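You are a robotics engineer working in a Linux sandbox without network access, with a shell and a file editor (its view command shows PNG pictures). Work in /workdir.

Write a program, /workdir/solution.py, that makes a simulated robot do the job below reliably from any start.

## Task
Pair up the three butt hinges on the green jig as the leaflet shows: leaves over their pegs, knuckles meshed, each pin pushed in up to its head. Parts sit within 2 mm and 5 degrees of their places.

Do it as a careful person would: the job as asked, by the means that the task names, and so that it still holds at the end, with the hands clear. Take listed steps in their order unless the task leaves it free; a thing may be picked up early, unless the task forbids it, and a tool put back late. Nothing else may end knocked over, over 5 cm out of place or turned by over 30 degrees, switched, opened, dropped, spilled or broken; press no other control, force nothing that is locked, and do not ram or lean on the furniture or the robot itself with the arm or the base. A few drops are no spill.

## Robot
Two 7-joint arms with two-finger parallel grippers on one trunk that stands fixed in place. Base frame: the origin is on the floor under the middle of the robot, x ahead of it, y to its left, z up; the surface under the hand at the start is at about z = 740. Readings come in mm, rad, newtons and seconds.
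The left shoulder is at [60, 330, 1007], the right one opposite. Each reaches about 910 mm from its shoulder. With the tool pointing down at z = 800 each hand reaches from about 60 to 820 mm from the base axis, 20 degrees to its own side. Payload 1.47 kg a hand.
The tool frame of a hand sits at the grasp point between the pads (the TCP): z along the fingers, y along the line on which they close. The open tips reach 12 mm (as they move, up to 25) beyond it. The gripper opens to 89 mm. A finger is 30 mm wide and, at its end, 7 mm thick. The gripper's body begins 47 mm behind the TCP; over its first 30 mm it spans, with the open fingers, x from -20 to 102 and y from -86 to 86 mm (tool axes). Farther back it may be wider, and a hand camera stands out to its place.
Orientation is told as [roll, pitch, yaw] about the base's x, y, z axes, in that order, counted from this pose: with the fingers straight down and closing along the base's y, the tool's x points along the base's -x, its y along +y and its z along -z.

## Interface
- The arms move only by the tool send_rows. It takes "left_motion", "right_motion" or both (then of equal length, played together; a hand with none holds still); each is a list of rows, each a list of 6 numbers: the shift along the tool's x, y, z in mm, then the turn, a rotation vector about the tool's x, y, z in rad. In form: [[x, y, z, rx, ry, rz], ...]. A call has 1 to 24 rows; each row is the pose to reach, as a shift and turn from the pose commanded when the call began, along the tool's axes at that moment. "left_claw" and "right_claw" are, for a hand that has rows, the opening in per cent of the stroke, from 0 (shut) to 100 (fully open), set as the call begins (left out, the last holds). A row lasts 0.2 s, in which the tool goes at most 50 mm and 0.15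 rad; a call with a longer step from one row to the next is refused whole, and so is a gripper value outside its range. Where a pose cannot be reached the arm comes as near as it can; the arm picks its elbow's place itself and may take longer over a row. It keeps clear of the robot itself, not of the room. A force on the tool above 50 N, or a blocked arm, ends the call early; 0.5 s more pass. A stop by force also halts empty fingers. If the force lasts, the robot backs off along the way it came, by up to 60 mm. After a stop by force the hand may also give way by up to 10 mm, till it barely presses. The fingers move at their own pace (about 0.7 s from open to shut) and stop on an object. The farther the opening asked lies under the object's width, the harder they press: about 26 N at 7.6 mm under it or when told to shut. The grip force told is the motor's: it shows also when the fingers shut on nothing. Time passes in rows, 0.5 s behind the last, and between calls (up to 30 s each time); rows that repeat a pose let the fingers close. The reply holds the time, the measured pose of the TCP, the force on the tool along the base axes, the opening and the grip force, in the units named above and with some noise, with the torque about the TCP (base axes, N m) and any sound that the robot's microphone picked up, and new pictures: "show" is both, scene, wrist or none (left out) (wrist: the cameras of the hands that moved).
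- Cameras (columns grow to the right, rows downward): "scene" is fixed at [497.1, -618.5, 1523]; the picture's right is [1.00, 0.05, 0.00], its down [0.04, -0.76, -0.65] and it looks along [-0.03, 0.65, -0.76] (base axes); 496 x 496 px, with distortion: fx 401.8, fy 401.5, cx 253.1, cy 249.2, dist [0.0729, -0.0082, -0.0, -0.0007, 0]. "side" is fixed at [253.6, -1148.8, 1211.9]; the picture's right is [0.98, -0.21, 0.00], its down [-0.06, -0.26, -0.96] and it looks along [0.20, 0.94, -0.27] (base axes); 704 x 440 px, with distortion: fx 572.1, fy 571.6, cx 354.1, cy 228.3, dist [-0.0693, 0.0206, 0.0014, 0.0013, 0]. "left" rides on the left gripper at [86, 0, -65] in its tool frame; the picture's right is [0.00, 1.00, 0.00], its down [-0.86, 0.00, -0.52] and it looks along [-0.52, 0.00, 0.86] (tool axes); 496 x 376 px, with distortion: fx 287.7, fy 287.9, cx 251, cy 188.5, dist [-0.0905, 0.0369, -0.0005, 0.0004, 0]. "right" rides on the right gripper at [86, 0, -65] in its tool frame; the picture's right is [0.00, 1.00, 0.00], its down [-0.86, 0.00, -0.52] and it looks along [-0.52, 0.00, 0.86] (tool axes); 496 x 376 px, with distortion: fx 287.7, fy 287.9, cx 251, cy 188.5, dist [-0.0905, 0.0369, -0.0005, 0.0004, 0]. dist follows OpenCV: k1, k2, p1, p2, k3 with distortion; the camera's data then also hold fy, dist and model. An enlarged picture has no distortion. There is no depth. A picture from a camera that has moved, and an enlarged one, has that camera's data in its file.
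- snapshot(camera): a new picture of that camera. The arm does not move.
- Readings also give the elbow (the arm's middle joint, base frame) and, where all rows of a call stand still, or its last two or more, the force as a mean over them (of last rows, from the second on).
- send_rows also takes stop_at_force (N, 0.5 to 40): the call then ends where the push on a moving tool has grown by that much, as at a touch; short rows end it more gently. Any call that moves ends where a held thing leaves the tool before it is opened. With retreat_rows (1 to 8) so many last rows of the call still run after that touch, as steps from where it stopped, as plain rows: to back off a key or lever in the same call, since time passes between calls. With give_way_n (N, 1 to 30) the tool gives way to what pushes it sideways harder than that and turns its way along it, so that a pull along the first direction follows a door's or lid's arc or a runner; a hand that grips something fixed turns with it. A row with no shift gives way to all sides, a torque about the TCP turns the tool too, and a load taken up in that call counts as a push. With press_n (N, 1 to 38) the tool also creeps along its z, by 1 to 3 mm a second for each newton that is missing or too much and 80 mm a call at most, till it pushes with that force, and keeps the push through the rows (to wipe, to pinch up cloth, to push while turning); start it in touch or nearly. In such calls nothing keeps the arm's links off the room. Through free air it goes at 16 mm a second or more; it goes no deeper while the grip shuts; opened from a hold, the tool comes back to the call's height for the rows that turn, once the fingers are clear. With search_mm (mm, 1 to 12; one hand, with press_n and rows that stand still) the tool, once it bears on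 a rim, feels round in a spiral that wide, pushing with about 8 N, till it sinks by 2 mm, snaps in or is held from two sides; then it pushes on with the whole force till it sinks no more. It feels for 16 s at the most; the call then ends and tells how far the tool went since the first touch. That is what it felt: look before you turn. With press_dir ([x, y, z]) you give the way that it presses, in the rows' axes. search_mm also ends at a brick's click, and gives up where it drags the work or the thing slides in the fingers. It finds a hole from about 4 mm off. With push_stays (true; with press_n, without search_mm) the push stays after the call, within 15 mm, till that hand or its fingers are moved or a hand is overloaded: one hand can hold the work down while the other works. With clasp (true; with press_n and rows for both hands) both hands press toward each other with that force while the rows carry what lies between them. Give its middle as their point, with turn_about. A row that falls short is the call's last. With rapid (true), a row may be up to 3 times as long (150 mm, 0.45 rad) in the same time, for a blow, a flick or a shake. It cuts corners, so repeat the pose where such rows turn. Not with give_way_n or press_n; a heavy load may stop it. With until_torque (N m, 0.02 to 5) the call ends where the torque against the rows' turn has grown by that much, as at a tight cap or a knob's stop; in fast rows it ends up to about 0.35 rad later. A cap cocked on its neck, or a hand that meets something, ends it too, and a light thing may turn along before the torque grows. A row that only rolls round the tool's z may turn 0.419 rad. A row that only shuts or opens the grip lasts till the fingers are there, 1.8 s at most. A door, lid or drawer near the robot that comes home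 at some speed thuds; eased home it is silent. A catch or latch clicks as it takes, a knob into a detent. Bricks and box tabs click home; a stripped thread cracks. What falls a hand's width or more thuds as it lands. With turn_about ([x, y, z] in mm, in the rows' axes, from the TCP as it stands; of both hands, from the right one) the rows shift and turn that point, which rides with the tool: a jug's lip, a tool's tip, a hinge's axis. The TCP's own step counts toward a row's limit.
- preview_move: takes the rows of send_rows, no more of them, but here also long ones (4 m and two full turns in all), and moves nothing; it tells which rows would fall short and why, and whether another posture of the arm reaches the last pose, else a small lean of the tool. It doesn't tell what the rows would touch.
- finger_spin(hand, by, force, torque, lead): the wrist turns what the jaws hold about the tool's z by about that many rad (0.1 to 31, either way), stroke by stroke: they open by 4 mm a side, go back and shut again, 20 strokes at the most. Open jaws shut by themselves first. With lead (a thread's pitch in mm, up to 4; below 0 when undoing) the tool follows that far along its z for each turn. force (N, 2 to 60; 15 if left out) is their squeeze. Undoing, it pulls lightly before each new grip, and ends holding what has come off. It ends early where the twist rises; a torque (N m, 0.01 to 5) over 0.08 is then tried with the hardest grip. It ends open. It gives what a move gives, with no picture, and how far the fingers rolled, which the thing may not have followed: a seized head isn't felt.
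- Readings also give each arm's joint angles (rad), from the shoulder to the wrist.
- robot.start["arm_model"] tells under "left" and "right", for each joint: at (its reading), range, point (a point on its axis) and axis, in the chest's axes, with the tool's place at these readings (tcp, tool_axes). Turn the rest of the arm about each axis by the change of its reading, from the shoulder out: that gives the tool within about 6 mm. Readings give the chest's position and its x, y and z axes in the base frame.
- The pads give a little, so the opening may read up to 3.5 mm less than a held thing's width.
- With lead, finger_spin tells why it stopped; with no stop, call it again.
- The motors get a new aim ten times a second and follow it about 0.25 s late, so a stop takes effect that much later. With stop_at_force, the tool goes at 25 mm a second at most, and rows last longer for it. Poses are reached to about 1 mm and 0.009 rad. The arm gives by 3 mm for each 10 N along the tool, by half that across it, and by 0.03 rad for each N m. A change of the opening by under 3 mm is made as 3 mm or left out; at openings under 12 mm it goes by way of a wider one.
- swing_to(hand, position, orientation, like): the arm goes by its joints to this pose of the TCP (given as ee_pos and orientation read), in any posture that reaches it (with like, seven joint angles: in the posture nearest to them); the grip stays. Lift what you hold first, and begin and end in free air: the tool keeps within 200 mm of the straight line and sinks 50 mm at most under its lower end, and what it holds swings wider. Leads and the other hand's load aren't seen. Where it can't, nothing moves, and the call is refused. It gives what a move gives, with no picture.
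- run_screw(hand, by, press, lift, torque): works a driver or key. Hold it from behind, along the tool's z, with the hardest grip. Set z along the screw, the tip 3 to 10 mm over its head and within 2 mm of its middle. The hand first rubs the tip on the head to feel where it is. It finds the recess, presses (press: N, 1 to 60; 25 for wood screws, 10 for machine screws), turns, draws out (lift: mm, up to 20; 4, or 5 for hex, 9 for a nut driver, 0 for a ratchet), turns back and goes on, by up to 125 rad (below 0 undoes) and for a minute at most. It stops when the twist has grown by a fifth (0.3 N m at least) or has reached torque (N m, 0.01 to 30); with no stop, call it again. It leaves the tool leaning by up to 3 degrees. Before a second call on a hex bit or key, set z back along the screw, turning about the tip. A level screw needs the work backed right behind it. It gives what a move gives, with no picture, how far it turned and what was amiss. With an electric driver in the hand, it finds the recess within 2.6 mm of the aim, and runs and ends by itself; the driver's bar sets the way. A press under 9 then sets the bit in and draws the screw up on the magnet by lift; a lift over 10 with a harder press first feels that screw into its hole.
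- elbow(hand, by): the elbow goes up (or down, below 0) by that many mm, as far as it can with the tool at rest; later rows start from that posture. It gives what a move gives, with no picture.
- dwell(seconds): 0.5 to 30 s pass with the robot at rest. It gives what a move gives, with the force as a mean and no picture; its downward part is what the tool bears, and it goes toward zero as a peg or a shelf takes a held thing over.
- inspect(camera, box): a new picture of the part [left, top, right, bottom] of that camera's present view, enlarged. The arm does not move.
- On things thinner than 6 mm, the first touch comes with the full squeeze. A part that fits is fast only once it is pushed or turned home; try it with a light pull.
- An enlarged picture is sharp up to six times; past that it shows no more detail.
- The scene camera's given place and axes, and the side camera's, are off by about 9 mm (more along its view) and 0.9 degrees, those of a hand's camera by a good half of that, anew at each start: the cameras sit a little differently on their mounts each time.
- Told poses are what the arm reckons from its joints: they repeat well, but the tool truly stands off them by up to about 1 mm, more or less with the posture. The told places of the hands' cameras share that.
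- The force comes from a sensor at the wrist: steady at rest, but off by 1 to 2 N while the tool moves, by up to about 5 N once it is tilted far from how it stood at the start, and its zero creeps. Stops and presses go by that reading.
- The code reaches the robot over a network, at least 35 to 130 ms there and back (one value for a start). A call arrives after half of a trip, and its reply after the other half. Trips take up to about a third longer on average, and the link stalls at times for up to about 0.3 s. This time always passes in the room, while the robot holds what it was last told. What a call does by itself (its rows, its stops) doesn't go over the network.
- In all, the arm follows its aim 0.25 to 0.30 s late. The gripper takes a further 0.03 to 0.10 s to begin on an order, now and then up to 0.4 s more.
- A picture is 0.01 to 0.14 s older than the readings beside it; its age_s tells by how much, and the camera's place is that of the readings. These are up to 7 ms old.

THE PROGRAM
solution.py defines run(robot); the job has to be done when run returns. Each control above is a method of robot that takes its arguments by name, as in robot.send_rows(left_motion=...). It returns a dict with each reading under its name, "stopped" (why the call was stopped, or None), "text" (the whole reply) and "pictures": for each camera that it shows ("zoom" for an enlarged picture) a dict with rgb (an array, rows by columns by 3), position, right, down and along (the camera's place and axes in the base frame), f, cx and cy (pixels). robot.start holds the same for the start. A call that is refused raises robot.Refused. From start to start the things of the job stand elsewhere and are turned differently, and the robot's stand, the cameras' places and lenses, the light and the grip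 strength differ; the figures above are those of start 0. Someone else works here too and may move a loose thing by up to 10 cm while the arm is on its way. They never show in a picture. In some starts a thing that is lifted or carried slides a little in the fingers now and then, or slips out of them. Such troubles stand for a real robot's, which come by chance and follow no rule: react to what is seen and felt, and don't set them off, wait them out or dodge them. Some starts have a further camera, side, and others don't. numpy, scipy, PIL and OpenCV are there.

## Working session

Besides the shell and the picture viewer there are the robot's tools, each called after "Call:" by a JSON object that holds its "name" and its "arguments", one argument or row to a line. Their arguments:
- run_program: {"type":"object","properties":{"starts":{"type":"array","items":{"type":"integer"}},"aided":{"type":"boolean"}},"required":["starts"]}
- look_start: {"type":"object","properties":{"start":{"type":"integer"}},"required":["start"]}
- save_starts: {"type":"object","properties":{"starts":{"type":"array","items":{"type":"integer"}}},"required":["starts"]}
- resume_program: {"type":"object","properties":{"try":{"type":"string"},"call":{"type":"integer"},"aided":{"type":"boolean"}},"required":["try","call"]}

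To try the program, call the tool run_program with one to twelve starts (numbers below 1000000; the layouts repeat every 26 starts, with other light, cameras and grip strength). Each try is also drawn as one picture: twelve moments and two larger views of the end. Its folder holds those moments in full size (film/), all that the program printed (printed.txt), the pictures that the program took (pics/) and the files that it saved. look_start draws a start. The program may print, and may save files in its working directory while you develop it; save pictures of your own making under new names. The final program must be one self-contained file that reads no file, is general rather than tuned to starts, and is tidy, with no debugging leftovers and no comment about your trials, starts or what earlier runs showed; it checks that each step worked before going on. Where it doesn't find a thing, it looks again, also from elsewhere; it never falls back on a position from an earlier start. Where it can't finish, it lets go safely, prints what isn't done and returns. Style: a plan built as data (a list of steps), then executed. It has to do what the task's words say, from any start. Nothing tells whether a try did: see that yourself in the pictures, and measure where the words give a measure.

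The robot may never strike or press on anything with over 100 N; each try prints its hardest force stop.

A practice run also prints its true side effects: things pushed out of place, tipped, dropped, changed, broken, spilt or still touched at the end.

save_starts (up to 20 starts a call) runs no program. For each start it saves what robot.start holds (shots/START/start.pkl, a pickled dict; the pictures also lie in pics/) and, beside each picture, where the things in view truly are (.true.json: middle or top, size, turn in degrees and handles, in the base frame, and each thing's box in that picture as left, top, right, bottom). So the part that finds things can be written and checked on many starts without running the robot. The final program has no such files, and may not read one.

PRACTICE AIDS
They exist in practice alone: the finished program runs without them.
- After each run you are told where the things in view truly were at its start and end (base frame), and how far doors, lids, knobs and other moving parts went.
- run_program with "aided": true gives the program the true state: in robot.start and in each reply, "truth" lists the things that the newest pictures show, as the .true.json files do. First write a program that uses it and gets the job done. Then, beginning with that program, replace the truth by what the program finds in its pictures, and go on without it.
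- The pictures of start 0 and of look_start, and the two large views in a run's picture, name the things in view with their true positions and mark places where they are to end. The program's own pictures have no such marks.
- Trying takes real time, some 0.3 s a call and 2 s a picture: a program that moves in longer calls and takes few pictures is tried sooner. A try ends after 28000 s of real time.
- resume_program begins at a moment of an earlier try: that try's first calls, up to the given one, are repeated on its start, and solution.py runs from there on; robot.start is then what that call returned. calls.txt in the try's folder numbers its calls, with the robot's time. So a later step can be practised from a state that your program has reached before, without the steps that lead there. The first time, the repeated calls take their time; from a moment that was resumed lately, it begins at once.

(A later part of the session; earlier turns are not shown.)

```bash
cd /workdir && wc -l src/*.py && cat src/a_geometry.py src/b_arm.py
```

```text
   339 src/a_geometry.py
    58 src/b_arm.py
   191 src/c_vision.py
    99 src/d_search.py
    32 src/dev_collect.py
   101 src/e_motion.py
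   252 src/f_grips.py
   593 src/g_job.py
    43 src/h_plan.py
    15 src/x1.py
    24 src/x2.py
   128 src/z_dev.py
    30 src/z_drop.py
     5 src/z_far.py
    22 src/z_jam.py
    18 src/z_move.py
     1 src/z_once.py
    11 src/z_resume.py
     2 src/z_state.py
  1964 total
"""Pair up three butt hinges on the green jig.

The hand cameras find the jig and the parts by fitting edge models to their
pictures. Each part is picked up, measured in the fingers, brought to its
place and checked there. Lengths are in mm, angles in rad, forces in N.
"""
import math
from collections import Counter
from contextlib import suppress
from dataclasses import dataclass, replace
from functools import cached_property, lru_cache
from itertools import product
from operator import itemgetter

import cv2
import numpy as np
from scipy.optimize import least_squares
from scipy.spatial import ConvexHull
from scipy.spatial.transform import Rotation

# ---------------------------------------------------------------- frames

inv = np.linalg.inv
norm = np.linalg.norm


def frame(position=(0, 0, 0), turn=(0, 0, 0)):
    """4 x 4 pose from a position and a rotation vector."""
    pose = np.eye(4)
    pose[:3, :3] = Rotation.from_rotvec(turn).as_matrix()
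    pose[:3, 3] = position
    return pose


def shift(x=0.0, y=0.0, z=0.0):
    return frame((x, y, z))


def turn(x=0.0, y=0.0, z=0.0):
    return frame(turn=(x, y, z))


def six(pose):
    """Position and rotation vector of a pose."""
    return np.r_[pose[:3, 3], Rotation.from_matrix(pose[:3, :3]).as_rotvec()]


def apply(pose, points):
    return np.asarray(points, float) @ pose[:3, :3].T + pose[:3, 3]


def heading(pose):
    return math.atan2(pose[1, 0], pose[0, 0])


def lifted(pose, height):
    return shift(z=height) @ pose


def leaning(lean, yaw=0.0, roll=0.0):
    """Tool axes with the camera ahead and the fingers `lean` forward of straight down."""
    return turn(z=yaw) @ turn(x=roll) @ turn(y=-lean) @ turn(x=math.pi)


# ---------------------------------------------------------------- shapes

FAR = 30.0              # distances beyond this are not told apart


def block(xs, ys, zs):
    return np.array([(x, y, z) for x in xs for y in ys for z in zs], float)


def lathe(origin, axis, profile, sides=24):
    """Corners of a turned body; the profile lists (place along the axis, radius)."""
    angles = 2 * np.pi * np.arange(sides) / sides
    rings = [np.c_[np.full(sides, at), r * np.cos(angles), r * np.sin(angles)] for at, r in profile]
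    return np.roll(np.vstack(rings), axis, axis=1) + origin


class Solid:
    """A convex body."""

    def __init__(self, corners):
        self.corners = np.asarray(corners, float)
        self.hull = ConvexHull(self.corners)
        self.planes = np.unique(self.hull.equations.round(6), axis=0)
        self.middle = (self.corners.min(0) + self.corners.max(0)) / 2
        self.radius = norm(self.corners - self.middle, axis=1).max()

    def edges(self):
        """Each edge as its two ends and the normals of its two faces."""
        normals = self.hull.equations[:, :3]
        for i, neighbours in enumerate(self.hull.neighbors):
            for k, j in enumerate(neighbours):
                if j > i and normals[i] @ normals[j] < 0.9999:
                    a, b = self.corners[np.delete(self.hull.simplices[i], k)]
                    yield a, b, normals[i], normals[j]

    def hides(self, points, eye):
        """Which points the body hides from the eye."""
        rays, to_middle = eye - points, self.middle - points
        along = np.clip((rays * to_middle).sum(1) / (rays * rays).sum(1), 0, 1)
        near = norm(to_middle - along[:, None] * rays, axis=1) < self.radius
        depth = -0.12 - points[near] @ self.planes[:, :3].T - self.planes[:, 3]
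        rate = rays[near] @ self.planes[:, :3].T + 1e-9
        crossing = depth / rate
        hidden = np.zeros(len(points), bool)
        hidden[near] = (np.where(rate < 0, crossing, 0).max(1).clip(0)
                        < np.where(rate > 0, crossing, 1).min(1).clip(None, 1))
        return hidden

    def distance(self, points):
        """Lower bound of the nearest point's distance from the body; negative inside."""
        near = points[norm(points - self.middle, axis=1) < self.radius + FAR]
        return (near @ self.planes[:, :3].T + self.planes[:, 3]).max(1).min(initial=FAR)


class Model:
    """Convex bodies and the sampled edges by which a picture shows them.

    `rims` are circles (middle, axis, side they face, radius); `bulk` are
    bodies that hide things but whose own edges are not looked for. `cue` tells how
    an edge shows: as a step in colour, as one in hue alone (where highlights would be
    false edges) or as a ridge. A `slim` model is placed by its axis and its ends.
    """

    def __init__(self, bodies, rims=(), bulk=(), spacing=1.5, cue="colour", slim=False):
        self.cue = cue
        self.solids = [Solid(corners) for corners in bodies]
        lines = [edge for solid in self.solids for edge in solid.edges()]
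        self.solids += [Solid(corners) for corners in bulk]
        for middle, axis, side, radius in rims:
            circle, normal = lathe(middle, axis, [(0, radius)]), side * np.eye(3)[axis]
            lines += [(a, b, normal, normal) for a, b in zip(circle, np.roll(circle, 1, 0))]
        rows = []
        for a, b, one, other in lines:
            length = norm(b - a)
            count = math.ceil(length / spacing)
            sharp = one is other or (one @ other < 0.7 and cue == "colour")
            rows += [np.r_[a + (b - a) * (i + 0.5) / count, (b - a) / length, one, other, sharp,
                           math.sqrt(length / count / spacing)] for i in range(count)]
        rows = np.array(rows)
        self.points, self.tangents, *self.normals = np.hsplit(rows[:, :12], 4)
        self.sharp, self.weights = rows[:, 12] > 0, rows[:, 13]
        self.anchors = self.points * (1, 0, 0) if slim else self.points
        self.corners = np.vstack([solid.corners for solid in self.solids])
        self.middle = (self.corners.min(0) + self.corners.max(0)) / 2
        self.radius = norm(self.corners - self.middle, axis=1).max()

    def hides(self, points, eye):
        return np.any([solid.hides(points, eye) for solid in self.solids], axis=0)

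    def distance(self, other, pose):
        """How near the edges and corners of another model, placed in this one's frame, come to it."""
        points = apply(pose, np.vstack([other.points, other.corners]))
        return min(solid.distance(points) for solid in self.solids)

    def outline(self, eye):
        """Indices of the edge samples that show from the eye."""
        one, other = (((eye - self.points) * normal).sum(1) > 0 for normal in self.normals)
        index = np.flatnonzero((one != other) | (self.sharp & one))
        return index[~self.hides(self.points[index], eye)]


def underside(model, pose):
    """Height of a model's lowest corner."""
    return apply(pose, model.corners)[:, 2].min()


# ---------------------------------------------------------------- the things of the job

BENCH_Z = 740.0
RAIL_HEIGHT = 22.0      # the racks hold the parts so high above the bench
BLOCK_HEIGHT = 34.0     # the jig's blocks carry the leaves so high
PEG_HEIGHT = 6.6
PLATE = 3.0             # thickness of a leaf
KNUCKLE = 6.0           # radius of a knuckle, and the height of its bore
SHANK, HEAD = 3.0, 6.5  # radii of a pin
HEAD_LENGTH = 13.0


@dataclass(frozen=True)
class Hinge:
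    """The jig's frame: on the bench under the front end of the middle hinge, x along the pins."""
    finish: str
    length: float
    width: float        # of a leaf, from the pin's axis to its outer edge
    station: float      # y of its axis on the jig

    @property
    def leaves(self):
        return Part(self, 1), Part(self, -1)

    def holes(self, side):
        """(x, y) of a leaf's screw holes, from the middle of the hinge."""
        x = self.length / 2 - (10 if side > 0 else 20)
        return [(end * x, side * (self.width - 13)) for end in (-1, 1)]

    def knuckles(self, side):
        """From and to where a leaf's knuckles run along the axis."""
        pitch, end = self.length / 5, self.length / 2
        return [(max(-end, (k - 0.5) * pitch + 0.5 - (k == -2)), min(end, (k + 0.5) * pitch - 0.5 + (k == 2)))
                for k in ((-2, 0, 2) if side > 0 else (-1, 1))]


HINGES = (Hinge("steel", 100, 38, 98), Hinge("brass", 88, 35, 0), Hinge("black", 76, 32, -98))


@dataclass(frozen=True)
class Part:
    """A leaf (side +1: three knuckles, plate to the left; -1: two knuckles) or a pin (side 0).

    A leaf's frame lies under the middle of its knuckles' axis, a pin's on its axis under the head.
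    """
    hinge: Hinge
    side: int

    def __str__(self):
        return f"{self.hinge.finish} {('pin', 'three-knuckle leaf', 'two-knuckle leaf')[self.side]}"

    @property
    def is_pin(self):
        return self.side == 0

    @property
    def other_leaf(self):
        return Part(self.hinge, -self.side)

    @property
    def seat(self):
        """Where the part belongs, in the jig's frame."""
        if self.is_pin:
            return shift(0, self.hinge.station, BLOCK_HEIGHT + KNUCKLE)
        return shift(self.hinge.length / 2, self.hinge.station, BLOCK_HEIGHT)

    @property
    def racked(self):
        """How it lies on its rack, over the base's origin."""
        return shift(z=BENCH_Z + RAIL_HEIGHT + SHANK * self.is_pin)

    @property
    def flat(self):
        """How it lies on the bare bench."""
        if self.is_pin:
            return shift(z=BENCH_Z + HEAD) @ turn(y=(HEAD - SHANK) / self.hinge.length)
        return shift(z=BENCH_Z)

    @property
    def tilts(self):
        """Ways of lying that look alike from above: for a leaf, on a slope to either side, and upside down."""
        if self.is_pin:
            return [np.eye(4)]
        middle = shift(*self.model.middle)
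        return [middle @ turn(x=roll) @ turn(y=over) @ inv(middle) for over in (0, math.pi) for roll in (0, 0.4, -0.4)]

    def middle(self, pose):
        return apply(pose, self.model.middle)

    @property
    @lru_cache(maxsize=None)
    def rack(self):
        """The stretch of rack under it, in its frame."""
        x, y, _ = self.model.middle
        half, floor = 25 if self.is_pin else 36, BENCH_Z - self.racked[2, 3]
        x += 38 - self.hinge.length / 2 if self.is_pin else 0
        rails = [block((x + end * 22, x + end * 30), (y - half, y + half), (floor + 9.5, 0)) for end in (-1, 1)]
        return Model(rails + [block((x - 41, x + 41), (y - half, y + half), (floor, floor + 9.5))], spacing=3)

    @property
    @lru_cache(maxsize=None)
    def centre_line(self):
        """Of a pin's shank."""
        return Model([lathe((0, 0, 0), 0, [(10, 0.02), (self.hinge.length - 8, 0.02)], 4)], cue="ridge")

    @property
    @lru_cache(maxsize=None)
    def model(self):
        length, width, side = self.hinge.length, self.hinge.width, self.side
        if self.is_pin:
            return Model([lathe((0, 0, 0), 0, [(-HEAD_LENGTH, 4.5), (-11.6, HEAD), (-1, HEAD), (0, 5.5)]),
                          lathe((0, 0, 0), 0, [(-1, SHANK), (length - 4.7, SHANK), (length - 1, 1.4)])],
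                         cue="colour" if self.hinge.finish == "black" else "hue", slim=True)
        spans = self.hinge.knuckles(side)
        plate = block((-length / 2, length / 2), (7 * side, width * side), (0, PLATE))
        knuckles = [lathe((0, 0, KNUCKLE), 0, [(a, KNUCKLE), (b, KNUCKLE)]) for a, b in spans]
        rims = [((x, y, PLATE), 2, 1, 4.1) for x, y in self.hinge.holes(side)]
        rims += [((x, y, 0), 2, -1, 2.7) for x, y in self.hinge.holes(side)]
        tabs = [block(span, (2 * side, 8 * side), (0, PLATE)) for span in spans]
        return Model([plate] + knuckles, rims, tabs)


def jig_model():
    bodies = [block((0.2, 119.4), (-149.5, 149.5), (0, 10.1))]
    for hinge in HINGES:
        y, half, end = hinge.station, hinge.width - 7.1, hinge.length
        bodies.append(block((1.05, end - 0.15), (y - half, y + half), (10.1, BLOCK_HEIGHT)))
        bodies.append(block((end + 1.15, end + 8.9), (y - 5.9, y + 5.9), (10.1, 45.9)))
        bodies += [lathe((end / 2 + x, y + across, BLOCK_HEIGHT), 2,
                         [(0, 2.35), (2.4, 2.35), (PEG_HEIGHT, 0.86)], 16)
                   for x, across in hinge.holes(1) + hinge.holes(-1)]
    return Model(bodies, spacing=2.5)


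JIG = jig_model()
LEAFLET = Model([np.vstack([block((145, 400), (-220, 220), (0,)), block((290, 400), (-220, 220), (220,))])], spacing=10)
PARTS = [Part(hinge, side) for hinge in HINGES for side in (1, -1, 0)]

# ---------------------------------------------------------------- the hand

STROKE = 88.9
CAMERA = shift(86.3, 0, -64.7) @ turn(y=-0.543) @ turn(z=math.pi / 2)
PALM = Model([block((-20, 102), (-60, 60), (-47, -77)), block((-42, 42), (-50, 50), (-77, -200))], spacing=8)
WRIST_OFFSET, WRIST_TO_TCP = 76.0, 247.0


def fingertip(gap):
    """How far the fingers reach beyond the TCP; they swing on links of 55 mm."""
    return math.sqrt(55 ** 2 - (gap / 2 - 9) ** 2) - 30.5


def slab(half_width, ys, top, tip, corner):
    """A finger's plate with a rounded end."""
    arc = [(half_width - corner * (1 - math.cos(a)), tip - corner * (1 - math.sin(a)))
           for a in np.linspace(0, math.pi / 2, 6)]
    return np.array([(s * x, y, z) for x, z in arc + [(half_width, top)] for s in (1, -1) for y in ys])


@lru_cache(maxsize=64)
def hand_model(gap):
    """The fingers and their links in the tool's frame."""
    tip, y = fingertip(gap), gap / 2
    finger = [slab(15, (y, y + 2), tip - 40, tip - 1, 2.5), slab(16, (y + 2, y + 7), tip - 42, tip, 3)]
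    links = block((-13, 13), (y + 1, y + 21), (tip - 37, tip - 50)), block((-13, 13), (y, y + 45), (tip - 65,))
    bulk = [slab(9, (y + 7, y + 15), tip - 42, tip - 5, 7), np.vstack(links)]
    finger, bulk = (bodies + [body * (1, -1, 1) for body in bodies] for bodies in (finger, bulk))
    return Model(finger, bulk=bulk, spacing=1.0)


# ---------------------------------------------------------------- the arm's kinematics

class Kinematics:
    """One arm as a chain of joint axes, used to choose postures with the elbow up."""

    def __init__(self, model, chest):
        self.at = np.array(model["at"])
        self.limits = np.array(model["range"]).T
        self.axes = np.array(model["axis"])
        self.points = np.array(model["point"]) + chest
        self.tool = frame(np.array(model["tcp"]) + chest)
        self.tool[:3, :3] = Rotation.from_matrix(np.array(model["tool_axes"]).T).as_matrix()
        self.shoulder = self.points[0]

    def forward(self, angles):
        """The tool's pose, and a point on each joint's axis."""
        pose, points = np.eye(4), []
        rotations = Rotation.from_rotvec(self.axes * (angles - self.at)[:, None]).as_matrix()
        for point, rotation in zip(self.points, rotations):
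            points.append(apply(pose, point))
            step = np.eye(4)
            step[:3, :3], step[:3, 3] = rotation, point - rotation @ point
            pose = pose @ step
        return pose @ self.tool, np.array(points)

    def stretch(self, pose):
        """Distance from the shoulder to the wrist with the tool at this pose."""
        x, y, z = apply(inv(pose), self.shoulder)
        return math.hypot(math.hypot(x, y) - WRIST_OFFSET, z + WRIST_TO_TCP)

    def posture(self, pose):
        """Joint angles for the pose with the elbow up, or None.

        Where the tool leans far forward, the right elbow goes outward so that the wrist stays bent.
        The left elbow comes no nearer to the wall than its shoulder or its hand.
        """
        x, y = pose[:2, 3] - self.shoulder[:2]
        sense = self.axes[0, 2]
        bearing, out = math.atan2(y, x) * sense, sense > 0 and pose[0, 2] > 0.55
        roll = bearing - heading(pose) * sense + 1.2 * out
        liked = np.array([bearing, 0.2, 0.4 * out, 2.0, -1.2 * out, 0.8, math.remainder(roll, 2 * math.pi)])
        lowest, highest = self.limits[0] + 0.1, self.limits[1] - 0.1
        lowest[5] = 0.2 if out else lowest[5]

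        def errors(angles):
            now, points = self.forward(angles)
            beyond = max(0, points[3, 1] - max(abs(self.shoulder[1]), pose[1, 3]))
            off = six(inv(pose) @ now) * np.repeat((0.1, 30), 3)
            return np.r_[off, (angles - liked)[[2, 4]] * (1, 0.3), 0.03 * beyond]

        first = liked.clip(lowest + 0.1, highest - 0.1)
        found = least_squares(errors, first, bounds=(lowest, highest), ftol=1e-3, max_nfev=60)
        return found.x if norm(found.fun[:6]) < 0.3 else None

    def dip(self, start, end, corners):
        """How far corners that ride with the tool sink under both ends of the way from one posture to another."""
        heights = [apply(self.forward(angles)[0], corners)[:, 2].min() for angles in np.linspace(start, end, 12)]
        return min(heights[0], heights[-1]) - min(heights)
```

```bash
cd /workdir && cat src/e_motion.py src/f_grips.py
```

```text
# ---------------------------------------------------------------- one arm with its hand and camera

class Setback(Exception):
    """A step did not work and has to be tried anew."""


TOOL_AT_ZERO = np.diag([-1.0, 1.0, -1.0])
MOST_ROWS = 24
PARKED = 340.0          # the idle hand waits so far to its side of the jig
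MOST_ACROSS = 150.0     # and the working one comes no farther over to that side


class Arm:
    """Moves one arm and takes its pictures. Poses are those that its camera's told place implies."""

    def __init__(self, robot, name, side):
        self.robot, self.name, self.side = robot, name, side
        self.kinematics = Kinematics(robot.start["arm_model"][name], np.array(robot.start["chest position"]))
        self.mount = np.eye(4)      # from the camera's told place to its true one
        self.bias = np.eye(4)       # from the tool's reading to its pose
        self.picture_size = None
        self.wood = None            # the bench's colour in its camera
        self.jig = None             # the jig's pose as this arm sees it
        self.note(robot.start)

    def note(self, reply):
        self.reading = frame(reply[self.name + "_ee_pos"])
        self.reading[:3, :3] = Rotation.from_euler("xyz", reply[self.name + "_orientation"]).as_matrix() @ TOOL_AT_ZERO
        self.angles = np.array(reply[self.name + "_joint angles"])
        self.gap = reply[self.name + "_finger_gap"]
        self.stopped = reply.get("stopped")

    @property
    def pose(self):
        return self.reading @ self.bias

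    def look(self):
        view = View(self.robot.snapshot(camera=self.name)["pictures"][self.name], self.gap, self.mount)
        self.bias, self.picture_size = inv(self.reading) @ view.told @ inv(CAMERA), view.size
        return view

    def look_closer(self, backdrop=None):
        """The middle of the camera's view, enlarged."""
        box = [quarters * length // 4 for quarters in (1, 3) for length in self.picture_size]
        picture = self.robot.inspect(camera=self.name, box=box)["pictures"]["zoom"]
        return View(picture, self.gap, self.mount, backdrop)

    def send(self, poses, gap=None, force=None):
        call = {self.name + "_motion": [six(inv(self.reading) @ pose @ inv(self.bias)).tolist() for pose in poses]}
        if gap is not None:
            call[self.name + "_claw"] = float(np.clip(100 * gap / STROKE, 0, 100))
        if force is not None:
            call["stop_at_force"] = force
        self.note(self.robot.send_rows(**call))
        return not self.stopped and norm((self.pose - poses[-1])[:3, 3]) < 8

    def move(self, *poses, step=40, settle=2, gap=None, force=None):
        """Go straight through the poses, `step` mm a row; with `force`, up to a touch. Tells whether it got there."""
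        path = []
        for start, end in zip((self.pose,) + poses, poses):
            leg = six(inv(start) @ end)
            count = math.ceil(max(norm(leg[:3]) / step, norm(leg[3:]) / 0.11, 1))
            path += [start @ frame(*np.split(leg * (i + 1) / count, 2)) for i in range(count)]
        path += path[-1:] * settle
        return all(self.send(path[first:first + MOST_ROWS], gap, force) for first in range(0, len(path), MOST_ROWS))

    def set_gap(self, gap):
        self.send([self.pose] * 3, gap)

    def swing(self, pose):
        """Go by the joints into the preferred posture, which rows would not keep; by rows if that is not possible."""
        reading, like = pose @ inv(self.bias), self.kinematics.posture(pose)
        if like is None:
            return self.move(pose)
        orientation = Rotation.from_matrix(reading[:3, :3] @ TOOL_AT_ZERO).as_euler("xyz")
        try:
            self.note(self.robot.swing_to(hand=self.name, position=reading[:3, 3].tolist(),
                                          orientation=orientation.tolist(), like=like.tolist()))
        except self.robot.Refused:
            return self.move(pose)
        return not self.stopped

    def dip(self, pose, corners):
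        """How far corners that ride with the tool would sink in a swing to this pose."""
        like = self.kinematics.posture(pose)
        return math.inf if like is None else self.kinematics.dip(self.angles, like, corners)

    def range_to(self, spot):
        return norm(spot[:2] - self.kinematics.shoulder[:2])

    def across(self, y):
        """How far a y lies beyond the middle of the jig, toward the other arm."""
        return self.side * (self.jig[1, 3] - y)

    def looking_at(self, spot, distance, lean=None, yaw=0.0):
        """The tool's pose that has a spot in the middle of the picture."""
        if lean is None:
            lean = np.interp(self.range_to(spot), (220, 320, 800, 880), (-0.2, 0.25, 0.8, 1.05))
        return shift(*spot) @ leaning(lean, yaw) @ shift(*-apply(CAMERA, (0, 0, distance)))


# ---------------------------------------------------------------- grips

SHORT_OF = 12.0         # a pin is lined up with its tip so far from the knuckles
LEFT_OUT = 10.0         # and let go so far short of home
FREE_DISC = Model([lathe((0, 0, 0), 2, [(1, 72), (8, 72)])], spacing=8)     # the room for laying a part down


@dataclass
class Grip:
    pose: np.ndarray    # of the tool, in the part's frame
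    width: float        # of the part between the pads
    spare: float        # how much wider the fingers open


def lowest_corner(corners):
    return corners[corners[:, 2].argmin()]


def leaf_grip(part, lean, roll, spare):
    """Across the leaf, with one pad on a knuckle and the other, which `roll` lowers, on the plate's edge."""
    side, axes = part.side, leaning(lean, roll=-part.side * roll)
    across = -side * axes[:3, 1]
    low, high = KNUCKLE * across[2] - KNUCKLE, side * part.hinge.width * across[1]
    corners = apply(axes, hand_model(round(high - low)).corners)
    lowest = lowest_corner(corners[corners @ across < 0])
    x = -min(2.5 * (1 / math.tan(lean) - math.tan(lean)), 13) if side > 0 else 5.3 * math.tan(lean) - 18
    x, z = x - lowest[0], 2.8 - 10 * roll - lowest[2]
    y = ((low + high) / 2 - z * across[2]) / across[1]
    return Grip(shift(x, y, z) @ axes, high - low, spare)


def head_grip(lean, depth, spare):
    """On a pin's head, from behind, the fingers' lowest corner `depth` under the axis."""
    axes = leaning(lean)
    lowest = lowest_corner(apply(axes, hand_model(round(2 * HEAD)).corners))
    x = -2.5 - min((depth + 0.3) / math.tan(lean), 22)
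    return Grip(shift(x - lowest[0], 0, -depth - lowest[2]) @ axes, 2 * HEAD, spare)


def nose_on_head(lean):
    """Not a grip but a touch: the shut fingers' foremost corner behind a pin's head."""
    corners = apply(leaning(lean), hand_model(0).corners)
    x, _, z = corners[corners[:, 0].argmax()]
    return Grip(shift(-HEAD_LENGTH - x, 0, -z) @ leaning(lean), 0, 0)


@lru_cache(maxsize=None)
def fitting_grips(part):
    """The grips with which a part can be put in its place, the better ones first."""
    if part.is_pin:
        leans = 0.75, 0.85, 0.65, 0.55, 0.45
        return [head_grip(lean, depth, spare) for spare, lean, depth in product((10, 5), leans, (8, 4.7))]
    leans = 0.45, 0.35, 0.25, 0.15, 0.55, 0.65, 0.75, 0.85
    return [leaf_grip(part, lean, roll, spare) for spare, roll, lean in product((10, 5), (0.14, 0.04), leans)]


def pinch_points(part, up):
    """Pairs of points that the pads may bear on, for a hand that comes from the direction `up`."""
    if part.is_pin:
        return [[(x, -r, 0), (x, r, 0)] for x, r in ((-HEAD_LENGTH / 2, HEAD), (20, SHANK), (38, SHANK), (56, SHANK))]
    spans, edge = part.hinge.knuckles(part.side), part.side * part.hinge.width
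    across = [[(x, -part.side * KNUCKLE, KNUCKLE), (x, edge, PLATE * (up[2] > 0))] for x in np.mean(spans, axis=1)]
    ends = [[(x, 4.5 * up[1], KNUCKLE + 4.5 * up[2]) for x in span] for span in spans]
    faces = [[(x * part.hinge.length, 0.8 * edge, z) for z in (0, PLATE)] for x in (0, -0.36, 0.36, -0.47, 0.47)]
    whole = [[(x * part.hinge.length, 0.5 * edge, PLATE * (up[2] > 0)) for x in (-0.5, 0.5)]]
    return across + ends + faces + whole * (part.hinge.length + 10 < STROKE)


def pinches(part, lie):
    """Grips of all sorts for lifting a part however it lies, the better ones first."""
    pairs = np.array(pinch_points(part, lie[2, :3]), float)
    for spare, lean, askew, bite, pair, aside, sense in product(
            (10, 5), (0, 0.3, -0.3, 0.6, -0.6), (0, 0.13, -0.13, 0.35, -0.35), (6, 4, 2.3),
            pairs, (0, 11, -11), (1, -1)):
        x, y, z = lie[:3, :3] @ (pair[1] - pair[0]) * sense
        roll = askew - math.atan2(z, math.hypot(x, y))
        if abs(roll) < 0.8:
            axes = inv(lie) @ shift(*lie[:3, 3]) @ leaning(lean, math.atan2(x, -y), roll)
            xs, ys, zs = apply(inv(axes), pair).T
            width = np.ptp(ys)
            yield Grip(axes @ shift(xs.mean() + aside, ys.mean(), zs.max() + bite - fingertip(width)), width, spare)


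def touches(part, lie, way):
    """Not grips but places for the shut fingers behind a part that is to be pushed along a level way."""
    points, hand = apply(lie, part.model.points), hand_model(0)
    rear = points[points @ way < (points @ way).min() + 3]
    for back, lean, point in product((7, 20, 35), (0.15, 0.45, 0.75), rear[rear[:, 2].argsort()[::3]]):
        x, _, z = lowest_corner(apply(leaning(lean), hand.corners))
        pose = shift(*point - back * way - (x, 0, z + 3.5)) @ leaning(lean)
        if Bench.apart(hand, pose, [(part.model, lie)]) > 2:
            yield Grip(inv(lie) @ pose, 0, 0)


def evenness(part, pose):
    """1 for a part that lies level, -1 for a leaf that does so upside down."""
    return math.hypot(*pose[:2, 0]) if part.is_pin else pose[2, 2]


def ways_to_lay(part, grip):
    """The part's axes for each lean of the hand that holds it, from the least to the most even."""
    ways = [leaning(lean) @ inv(grip.pose) for lean in (-0.3, 0, 0.2, 0.4, 0.6, 0.8, 1.0, 1.15)]
    return sorted(ways, key=lambda pose: evenness(part, pose))


def sets_right(part, grip):
    """Whether the part can be laid down with this grip so that it settles right side up."""
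    return evenness(part, ways_to_lay(part, grip)[-1]) > 0.36


def drawn_up(pose, height):
    """The tool's pose raised in the plane of its fingers."""
    way = np.array([0, 0, 1]) - pose[2, 1] * pose[:3, 1]
    return shift(*way * height / way[2]) @ pose


def upright(pose):
    """A pin's pose, rolled about its own axis until its y is level."""
    return pose @ turn(x=-math.atan2(pose[2, 1], pose[2, 2]))


# ---------------------------------------------------------------- what is known of the bench

class Bench:
    """Where things are, and where that leaves room for a hand."""

    def __init__(self):
        self.wall = math.inf    # y of the wall on the left
        self.lies = {}          # where each loose part was last seen
        self.racks = {}         # where each part lay on its rack
        self.handled = set()    # parts that may no longer lie as they came
        self.seated = set()
        self.jammed = set()     # pins that a push did not get home
        self.failed = []        # poses of the tool at which a grip failed

    def fixtures(self, jig):
        """(model, pose) of the jig and of what is in place on it."""
        return [(JIG, jig)] + [(part.model, jig @ part.seat) for part in PARTS if part in self.seated]

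    def mates(self, jig, part):
        """(model, pose) of the parts in place that have the same finish."""
        return [(mate.model, jig @ mate.seat) for mate in PARTS if mate in self.seated and mate.hinge == part.hinge]

    def obstacles(self, jig, part):
        """(model, pose) of everything but the part; places that it has taken since are out of date."""
        lie = self.lies[part]
        at_home = part in self.racks and norm((self.racks[part] - lie)[:3, 3]) < 15
        loose = [(other.model, pose) for other, pose in self.lies.items() if other != part and other not in self.seated]
        racks = [(other.rack, pose) for other, pose in self.racks.items()
                 if other == part or not (at_home and other.side == part.side)]
        return (self.fixtures(jig) + [(LEAFLET, jig)]
                + [thing for thing in loose if self.apart(part.model, lie, [thing]) > -1.4]
                + [thing for thing in racks if self.apart(part.model, lie, [thing]) > -3.5])

    @staticmethod
    def apart(model, pose, things):
        """How near a model comes to the things; negative where it would overlap one."""
        middle, reach = apply(pose, model.middle), model.radius + FAR
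        return min((min(other.distance(model, inv(place) @ pose), model.distance(other, inv(pose) @ place))
                    for other, place in things if norm(apply(place, other.middle) - middle) < other.radius + reach),
                   default=FAR)

    def hand_fits(self, pose, grip, obstacles):
        """Whether the hand has room at this pose, with the fingers as wide as for the grip."""
        for model, margin in ((hand_model(round(grip.width + grip.spare)), 0.6), (PALM, 4)):
            if underside(model, pose) < BENCH_Z + margin - 0.6 or self.apart(model, pose, obstacles) < margin:
                return False
        return True

    def ease(self, arm, pose):
        """0 where the arm cannot take a pose; 1 where it is well off the wall and the other arm, its wrist bent."""
        ahead, outward = pose[0, 2], pose[1, 2] * arm.side
        if ahead < -0.6 or outward > 0.6 or not 200 < arm.kinematics.stretch(pose) < 625:
            return 0.0
        if (angles := arm.kinematics.posture(pose)) is None:
            return 0.0
        ys = np.r_[arm.kinematics.forward(angles)[1][3:, 1], pose[1, 3]]
        return min(ramp(self.wall - ys[:-1].max(), 65, 105), ramp(MOST_ACROSS - arm.across(ys).max(), -60, 0),
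                   ramp(angles[5], -0.8, 0.19))

    def choose(self, arm, part, options, lies):
        """Of the grips for which the hand has room at each of the part's lies, the first of the easiest; or None."""
        obstacles, best = self.obstacles(arm.jig, part), (0.0, None)
        for grip in options:
            poses = [lie @ grip.pose for lie in lies]
            around = obstacles + [(part.model, lies[0])] * (grip.spare > 0)
            failures = sum(norm(six(inv(pose) @ poses[0]) * np.repeat((1, 25), 3)) < 10 for pose in self.failed)
            if failures < 2 and all(self.hand_fits(pose, grip, around) for pose in poses):
                ease = min(self.ease(arm, pose) for pose in poses[:2])
                if ease > best[0] + 0.04:
                    best = ease, grip
                if best[0] > 0.96:
                    break
        return best[1]

    def fitting_grip(self, arm, part):
        """The best grip for picking the part up and putting it in its place, or None."""
        seat = arm.jig @ part.seat
        if part.is_pin:
            way = [seat @ shift(x=-x) for x in np.linspace(LEFT_OUT, part.hinge.length + SHORT_OF, 4)]
        else:
            way = [lifted(seat, self.release_height(part))]
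        return self.choose(arm, part, fitting_grips(part), [self.lies[part]] + way)

    def righting_grip(self, arm, part):
        """The best grip for laying the part down right side up, or None."""
        lie = self.lies[part]
        return self.choose(arm, part, (grip for grip in pinches(part, lie) if sets_right(part, grip)), [lie])

    def any_grip(self, arm, part):
        return self.choose(arm, part, pinches(part, self.lies[part]), [self.lies[part]])

    def way_out(self, arm, part):
        """The tool's poses at the start and end of a push that moves the part along or across its length, or None."""
        lie, obstacles = self.lies[part], self.obstacles(arm.jig, part)
        ways = [turn(z=heading(lie) + quarter * math.pi / 2)[:3, 0] for quarter in range(4)]
        for way in sorted(ways, key=itemgetter(0))[:3]:
            lies = [shift(*way * length) @ lie for length in (0, 55, 18, 36)]
            if min(self.apart(part.model, pose, obstacles) for pose in lies) > -3.5:
                if touch := self.choose(arm, part, touches(part, lie, way), lies):
                    return lies[0] @ touch.pose, lies[1] @ touch.pose
        return None

    def release_height(self, part):
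        """A leaf is let go so far over its seat, to keep the finger off the leaf beside it."""
        return 3.0 if part.other_leaf in self.seated else 0.3

    def clear_place(self, arm, part, grip):
        """A pose for the held part on the bare bench, between the arms and facing ahead as far as can be.

        A leaf that stays upside down gets more room beside its knuckles, for the hand that will turn it over.
        """
        obstacles = self.obstacles(arm.jig, part)

        def is_free(spot):
            return self.apart(FREE_DISC, shift(spot[0], spot[1], BENCH_Z), obstacles) > 0

        spots = sorted(product(range(380, 681, 30), range(-420, 421, 30)), key=lambda spot: math.dist(spot, (500, 0)))
        spots = list(filter(is_free, spots))[:40]
        right = sets_right(part, grip)
        laid = ways_to_lay(part, grip)[-1 if right else 0]
        lowest = min(underside(part.model, laid), underside(hand_model(round(grip.width)), laid @ grip.pose) - 1,
                     underside(PALM, laid @ grip.pose) - 8)
        laid = turn(z=-heading(laid)) @ shift(*-part.middle(laid)[:2], BENCH_Z - lowest) @ laid
        for yaw, spot in product((0, 0.5, -0.5, 1, -1, 1.6, -1.6, math.pi), spots):
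            pose = shift(*spot) @ turn(z=yaw) @ laid
            if ((right or is_free(apply(pose, (0, -90 * part.side, 0))))
                    and self.hand_fits(pose @ grip.pose, grip, obstacles) and self.ease(arm, pose @ grip.pose) > 0.8):
                return pose
        raise Setback("there is no clear place on the bench")
```

```bash
cd /workdir && sed -n 1,330p src/g_job.py
```

```text
# ---------------------------------------------------------------- the job

CARRY_Z = 802.0         # a carried part's underside passes over everything at this height
CLEAR_Z = 880.0         # and the empty tool at this one
SLANTS = ((0.5, 0), (-0.5, 0), (0, -0.45), (0, 0.45))
NUDGES = ((0, 0), (0.8, 0), (-0.8, 0), (0, 0.8), (0, -0.8))


@dataclass
class Load:
    part: Part
    grip: Grip
    pose: np.ndarray    # of the part, in the tool's frame


@dataclass
class Watch:
    arm: Arm
    backdrop: View      # what its camera showed before the part came
    jig: np.ndarray     # the jig's pose as it seems from there


class Job:
    """The actions of the job. One arm works at a time while the other keeps out of its way."""

    def __init__(self, robot):
        self.arms = {1: Arm(robot, "left", 1), -1: Arm(robot, "right", -1)}
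        self.bench = Bench()
        self.arm = None
        self.load = None
        self.surveys = 0

    # -- getting about

    def use(self, side):
        if self.arm is not self.arms[side]:
            self.park(self.arms[-side])
            self.arm = self.arms[side]

    def use_near(self, spot, side):
        """Take the arm of this side, unless the spot is too far off for it or too near the other arm."""
        mine, other = self.arms[side], self.arms[-side]
        near = mine.range_to(spot) < max(835, other.range_to(spot)) and mine.across(spot[1]) < MOST_ACROSS
        self.use(side if near else -side)

    def rise(self, arm):
        if arm.pose[2, 3] < CLEAR_Z - 2:
            arm.move(drawn_up(arm.pose, CLEAR_Z - arm.pose[2, 3]), step=12, settle=0)

    def park(self, arm):
        self.rise(arm)
        arm.swing(shift(400, np.clip(arm.jig[1, 3] + arm.side * PARKED, -430, 430), 1060) @ leaning(0.3))

    def travel(self, pose, gap=STROKE):
        """Bring the empty hand to a pose above the things."""
        self.rise(self.arm)
        if not (self.arm.swing(lifted(pose, max(0, CLEAR_Z - pose[2, 3]))) and self.arm.move(pose, gap=gap)):
            raise Setback("the hand does not get there")

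    def viewpoint(self, spot, distance, slant=(0, 0)):
        """The tool's pose for a picture of a spot, tipped about the spot's x and y by `slant`."""
        spot = np.array([spot[0], min(spot[1], self.bench.wall - 145), 765])
        return shift(*spot) @ turn(*slant) @ shift(*-spot) @ self.arm.looking_at(spot, distance)

    def look_at(self, spot, distance, slant=(0, 0)):
        self.travel(self.viewpoint(spot, distance, slant))
        return self.arm.look()

    def look_aslant(self, spot, count):
        slants = [slant for slant in SLANTS if self.bench.ease(self.arm, self.viewpoint(spot, 230, slant)) > 0.5]
        return [self.look_at(spot, 230, slant) for slant in slants[:count]]

    # -- getting to know the bench

    def find_jig(self):
        x, y = ((520, 230), (600, 170), (450, 300))[self.surveys % 3]
        self.surveys += 1
        found = []
        for arm in self.arms.values():
            arm.swing(shift(x, arm.side * y, 1090) @ leaning(0.54))
            view = arm.look()
            arm.wood = wood_colour(view)
            found.append(match_jig(view, arm.wood))
        score, jig = max(found, key=lambda match: match[0])
        if score < 0.25:
            raise Setback("the jig is not to be seen")
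        for arm in self.arms.values():
            arm.jig = jig

    def calibrate(self, side):
        """Find how the camera sits on the hand, from three pictures of the jig and the fingers."""
        self.use(side)
        arm, views = self.arm, []
        for yaw, lean, distance, aside, gap in ((0, 0.85, 290, 0, STROKE), (0.3, 0.6, 230, 60, STROKE),
                                                (-0.6, 0.7, 240, 40, 45)):
            self.travel(arm.looking_at(apply(arm.jig, (50, side * aside, 30)), distance, lean, side * yaw), gap)
            views.append(arm.look())
            if len(views) == 1:
                arm.jig = match_jig(views[0], arm.wood)[1]
        mount = shift_by_fingers(views[1:])
        views[0].remount(mount)
        jig_support, fingers_support, mount, jig = fit_mount(views, mount, match_jig(views[0], arm.wood)[1])
        if jig_support < 0.6 or fingers_support < 0.3:
            raise Setback("the fingers and the jig are not clearly seen")
        arm.mount, arm.jig = mount, jig

    def take_stock(self, side):
        """Note roughly where the parts of one side lie, and on the left where the wall stands."""
        self.use(side)
        arm, views = self.arm, []
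        for x in (520, 400):
            self.travel(shift(x, np.clip(arm.jig[1, 3] + side * 260, -330, 330), 1070) @ leaning(0.54))
            views.append(arm.look())
        if side > 0:
            self.bench.wall = wall_beside(views[0], arm.wood, arm.jig)
        for part in PARTS:
            if (part.side > 0) == (side > 0):
                found = [match_part([view], arm.wood, part, part.racked, known=[(LEAFLET, arm.jig)]) for view in views]
                score, self.bench.lies[part] = max(sum(found, []), key=itemgetter(0))
                if score > 0.2:
                    self.bench.racks[part] = self.bench.lies[part]

    # -- finding a loose part

    def screens(self, view):
        """What may hide a part in a picture."""
        return [view.sight_hand()] + [view.sight(model, lambda pose=pose: pose, sought=False)
                                      for model, pose in self.bench.fixtures(self.arm.jig)]

    def matches(self, part, views, rest, count, cells):
        found = match_part(views, self.arm.wood, part, rest, count, cells, self.bench.mates(self.arm.jig, part))
        least = 0.35 if part.is_pin else 0.25       # pins are too much alike to be told apart by their edges
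        return [pose for score, pose in found if score > least and on_bench(part.middle(pose), self.arm.jig)]

    def ways_to_lie(self, part, views):
        """Lists of poses at which the part may lie in some pictures, each with whether it would lie level."""
        for rest in (part.racked, part.flat):
            yield self.matches(part, views, rest, 2, 300), True
        seat = self.arm.jig @ part.seat
        if not part.is_pin and norm((self.bench.lies[part] - seat)[:3, 3]) < 40:
            yield [seat, lifted(seat, PEG_HEIGHT)], False
        for height in (6, 16, 28, 42):
            found = self.matches(part, views, lifted(part.flat, height), 2, 300)
            yield [pose @ tilt for pose in found for tilt in part.tilts], False
        if not part.is_pin:
            for height, roll in product((20, 32), (1.1, -1.1, 1.9, -1.9, 2.3, -2.3)):
                on_edge = shift(z=BENCH_Z + height) @ turn(x=roll) @ shift(*-part.model.middle)
                found = self.matches(part, views, on_edge, 1, 300)
                yield [shift(y=aside) @ pose for pose in found for aside in (0, 8, -8)], False

    def likeness(self, part, views, guesses, level=False):
        """(quality, pose) of the part's best fit to some pictures, starting from each of the guesses."""
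        screens, best = [screen for view in views for screen in self.screens(view)], (0.0, None)
        fixed = self.bench.fixtures(self.arm.jig) + [(LEAFLET, self.arm.jig)]
        for guess in guesses:
            lie = Unknown(guess, (4, 4, 1 if level else 6), (0.005, 0.005, 0.06) if level else 0.15)
            seen = [view.sight(part.model, lambda: lie.pose) for view in views]
            fit(seen + screens, [lie], (5, 4, 3, 2, 2) if level else (8, 6, 5, 4, 3, 2, 2))
            quality = np.mean([one.support * min(1, 0.25 + one.shown) for one in seen]) + 0.04 * level
            if quality > best[0] and self.bench.apart(part.model, lie.pose, fixed) > -2:
                best = quality, upright(lie.pose) if part.is_pin else lie.pose
        return best

    def recognise(self, part, views):
        """(quality, pose) of what looks most like the part in two pictures."""
        best = 0.0, None
        for guesses, level in self.ways_to_lie(part, views):
            best = max(best, self.likeness(part, views, guesses, level), key=itemgetter(0))
            if best[0] > 0.8:
                break
        return best

    def confirm(self, part, views, pose):
        """(quality, pose) after slanted looks, which tell a leaf's faces apart; none if it is the other leaf."""
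        spot, other, best = part.middle(pose), part.other_leaf, (0.0, pose)
        rivals = [rival for rival in self.matches(other, views, other.racked, 2, 300)
                  if not part.is_pin and norm(other.middle(rival) - spot) < 30]
        views = views + self.look_aslant(spot, 2)
        for _ in range(3):
            best = max(best, self.likeness(part, views, [best[1] @ tilt for tilt in part.tilts]), key=itemgetter(0))
        return best if self.likeness(other, views, rivals, level=True)[0] < best[0] + 0.05 else (0.0, None)

    def examine(self, part, guess):
        """Look at a place from either side of the part's length; its pose if it is there, else None."""
        for _ in range(2):
            spot, across = part.middle(guess), turn(z=heading(guess))[:3, 1]
            self.use_near(spot, part.side or -1)
            spot[1] = min(spot[1], self.bench.wall - 180)
            views = [self.look_at(spot + aside * across, 230) for aside in (35, -35)]
            quality, pose = self.recognise(part, views)
            if quality < 0.35:
                return None
            if norm((part.middle(pose) - part.middle(guess))[:2]) < 50 and abs(across @ pose[:3, 0]) < 0.6:
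                break
            guess = pose
        if quality < 0.78 or part in self.bench.handled:
            quality, pose = self.confirm(part, views, pose)
        return pose if quality > 0.63 else None

    def guesses(self, part):
        """Where the part was last, then what looks like it round there, then anywhere on the bench."""
        yield self.bench.lies[part]
        last = part.middle(self.bench.lies[part])[:2]
        lookouts = np.array(list(product((450, 660), self.arm.jig[1, 3] + np.array([-400, -130, 130, 400]))))
        for spot in [last] + sorted(lookouts, key=lambda spot: norm(spot - last)):
            self.use_near(spot, part.side or -1)
            with suppress(Setback):
                yield from self.matches(part, [self.look_at(spot, 330)], lifted(part.flat, 14), 3, 560)

    def find(self, part):
        tried = []
        for guess in self.guesses(part):
            if all(norm((part.middle(guess) - spot)[:2]) > 20 for spot in tried[1:]):
                tried.append(part.middle(guess))
                with suppress(Setback):
                    if (pose := self.examine(part, guess)) is not None:
                        above = underside(part.model, pose) - BENCH_Z
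                        self.bench.lies[part] = lifted(pose, -above) if above < 2.5 else pose
                        return
        raise Setback("it is not to be seen")

    # -- handling a part

    def load_pose(self):
        return self.arm.pose @ self.load.pose

    def carry(self, *poses, **options):
        """Move the held part through poses of its own. Tells whether it got there."""
        arrived = self.arm.move(*[pose @ inv(self.load.pose) for pose in poses], **options)
        self.feel_load()
        return arrived

    def feel_load(self):
        load = self.load
        self.bench.lies[load.part] = self.load_pose()
        if self.arm.gap < load.grip.width - 5 or "left the tool" in (self.arm.stopped or ""):
            self.load = None
            self.arm.set_gap(load.grip.width + load.grip.spare)
            raise Setback("it slipped out of the fingers")

    def at_height(self, pose, height):
        """A pose of the held part, raised or lowered until its underside is at this height."""
        return lifted(pose, height - underside(self.load.part.model, pose))

    def carry_over(self, pose):
        """Bring the held part over a pose of its own, low over the things if it can."""
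        far = norm(six(inv(self.load_pose()) @ pose)[3:]) > 1.1
        if not ((not far and self.carry_low(pose)) or self.carry_high(pose)):
            raise Setback("the hand does not get there with it")

    def carry_low(self, pose):
        arm, load = self.arm, self.load
        self.carry(self.at_height(self.load_pose(), CARRY_Z), step=15, settle=0)
        corners = np.vstack([apply(load.pose, load.part.model.corners), hand_model(round(arm.gap)).corners])
        goal = self.at_height(pose, CARRY_Z) @ inv(load.pose)
        arrived = arm.swing(goal) if arm.dip(goal, corners) < 4 else arm.move(goal, step=25)
        self.feel_load()
        return arrived

    def carry_high(self, pose):
        """Go by way of an easy posture, from which the wrist can turn either way."""
        self.carry(self.at_height(self.load_pose(), CLEAR_Z), step=15, settle=0)
        between = (self.load_pose()[:3, 3] + pose[:3, 3]) / 2
        for goal in (self.viewpoint(between, 300), self.at_height(pose, CLEAR_Z) @ inv(self.load.pose)):
            arrived = self.arm.swing(goal)
            self.feel_load()
        return arrived and self.carry(self.at_height(pose, CARRY_Z), step=15)

    def grasp(self, part, grip):
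        """Take hold of a part whose pose is known, after a closer look at it."""
        arm, lie = self.arm, self.bench.lies[part]
        pose = lie @ grip.pose
        self.travel(drawn_up(pose, max(45, CLEAR_Z - pose[2, 3])), grip.width + grip.spare)
        if not arm.move(drawn_up(pose, 22), step=15):
            raise Setback("the hand does not get there")
        view, closer = arm.look(), Unknown(lie, (2, 2, 1.2), (0.01, 0.01, 0.03))
        seen = view.sight(part.model, lambda: closer.pose)
        fit([seen] + self.screens(view), [closer], (6, 4, 3, 2, 2))
        if seen.support < 0.4:
            raise Setback("it is not where it was")
        lie = self.bench.lies[part] = closer.pose
        if not arm.move(lie @ grip.pose, step=3, force=5) and norm((arm.pose - lie @ grip.pose)[:3, 3]) > 2:
            self.bench.failed.append(pose)
            raise Setback("the fingers met something")
        held = inv(arm.pose) @ lie
        arm.set_gap(0)
        if abs(arm.gap - grip.width) > 3:
            arm.set_gap(grip.width + grip.spare)
            self.bench.failed.append(pose)
            raise Setback("the fingers missed it")
        self.load = Load(part, grip, held)

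    def release(self, backward=False):
        arm = self.arm
        arm.set_gap(arm.gap + self.load.grip.spare + 1)
        self.load = None
        arm.move(arm.pose @ shift(z=-35) if backward else drawn_up(arm.pose, 18), step=6, settle=0)

    def pick_up(self, part):
        """Lift a part that was just found, or else push it clear. Tells whether it is held in a fitting grip."""
        bench, sides = self.bench, (self.arm.side, -self.arm.side)
        for choice, side in product((bench.fitting_grip, bench.righting_grip, bench.any_grip), sides):
            if grip := choice(self.arms[side], part):
                self.use(side)
                self.grasp(part, grip)
                self.carry(lifted(self.load_pose(), 10), step=4, settle=0)
                return choice == bench.fitting_grip
        for side in sides:
            if push := bench.way_out(self.arms[side], part):
                self.use(side)
                self.push_clear(part, *push)
                return False
        raise Setback("there is no room to grip it")

    def push_clear(self, part, start, end):
        self.travel(drawn_up(start, 45), 0)
        if not self.arm.move(start, step=4, force=5):
            self.bench.failed.append(start)
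            raise Setback("the fingers met something")
        self.arm.move(end, step=4, force=8)
        self.bench.lies[part] = self.arm.pose @ inv(start) @ self.bench.lies[part]

    def set_down(self, pose):
        """Lower the held part to a pose, or until it touches something, and let it go."""
        self.carry(lifted(pose, -1), step=2, force=4)
        self.release(backward=True)

    def put_down(self):
        """Lay the held part on a clear place of the bench."""
```

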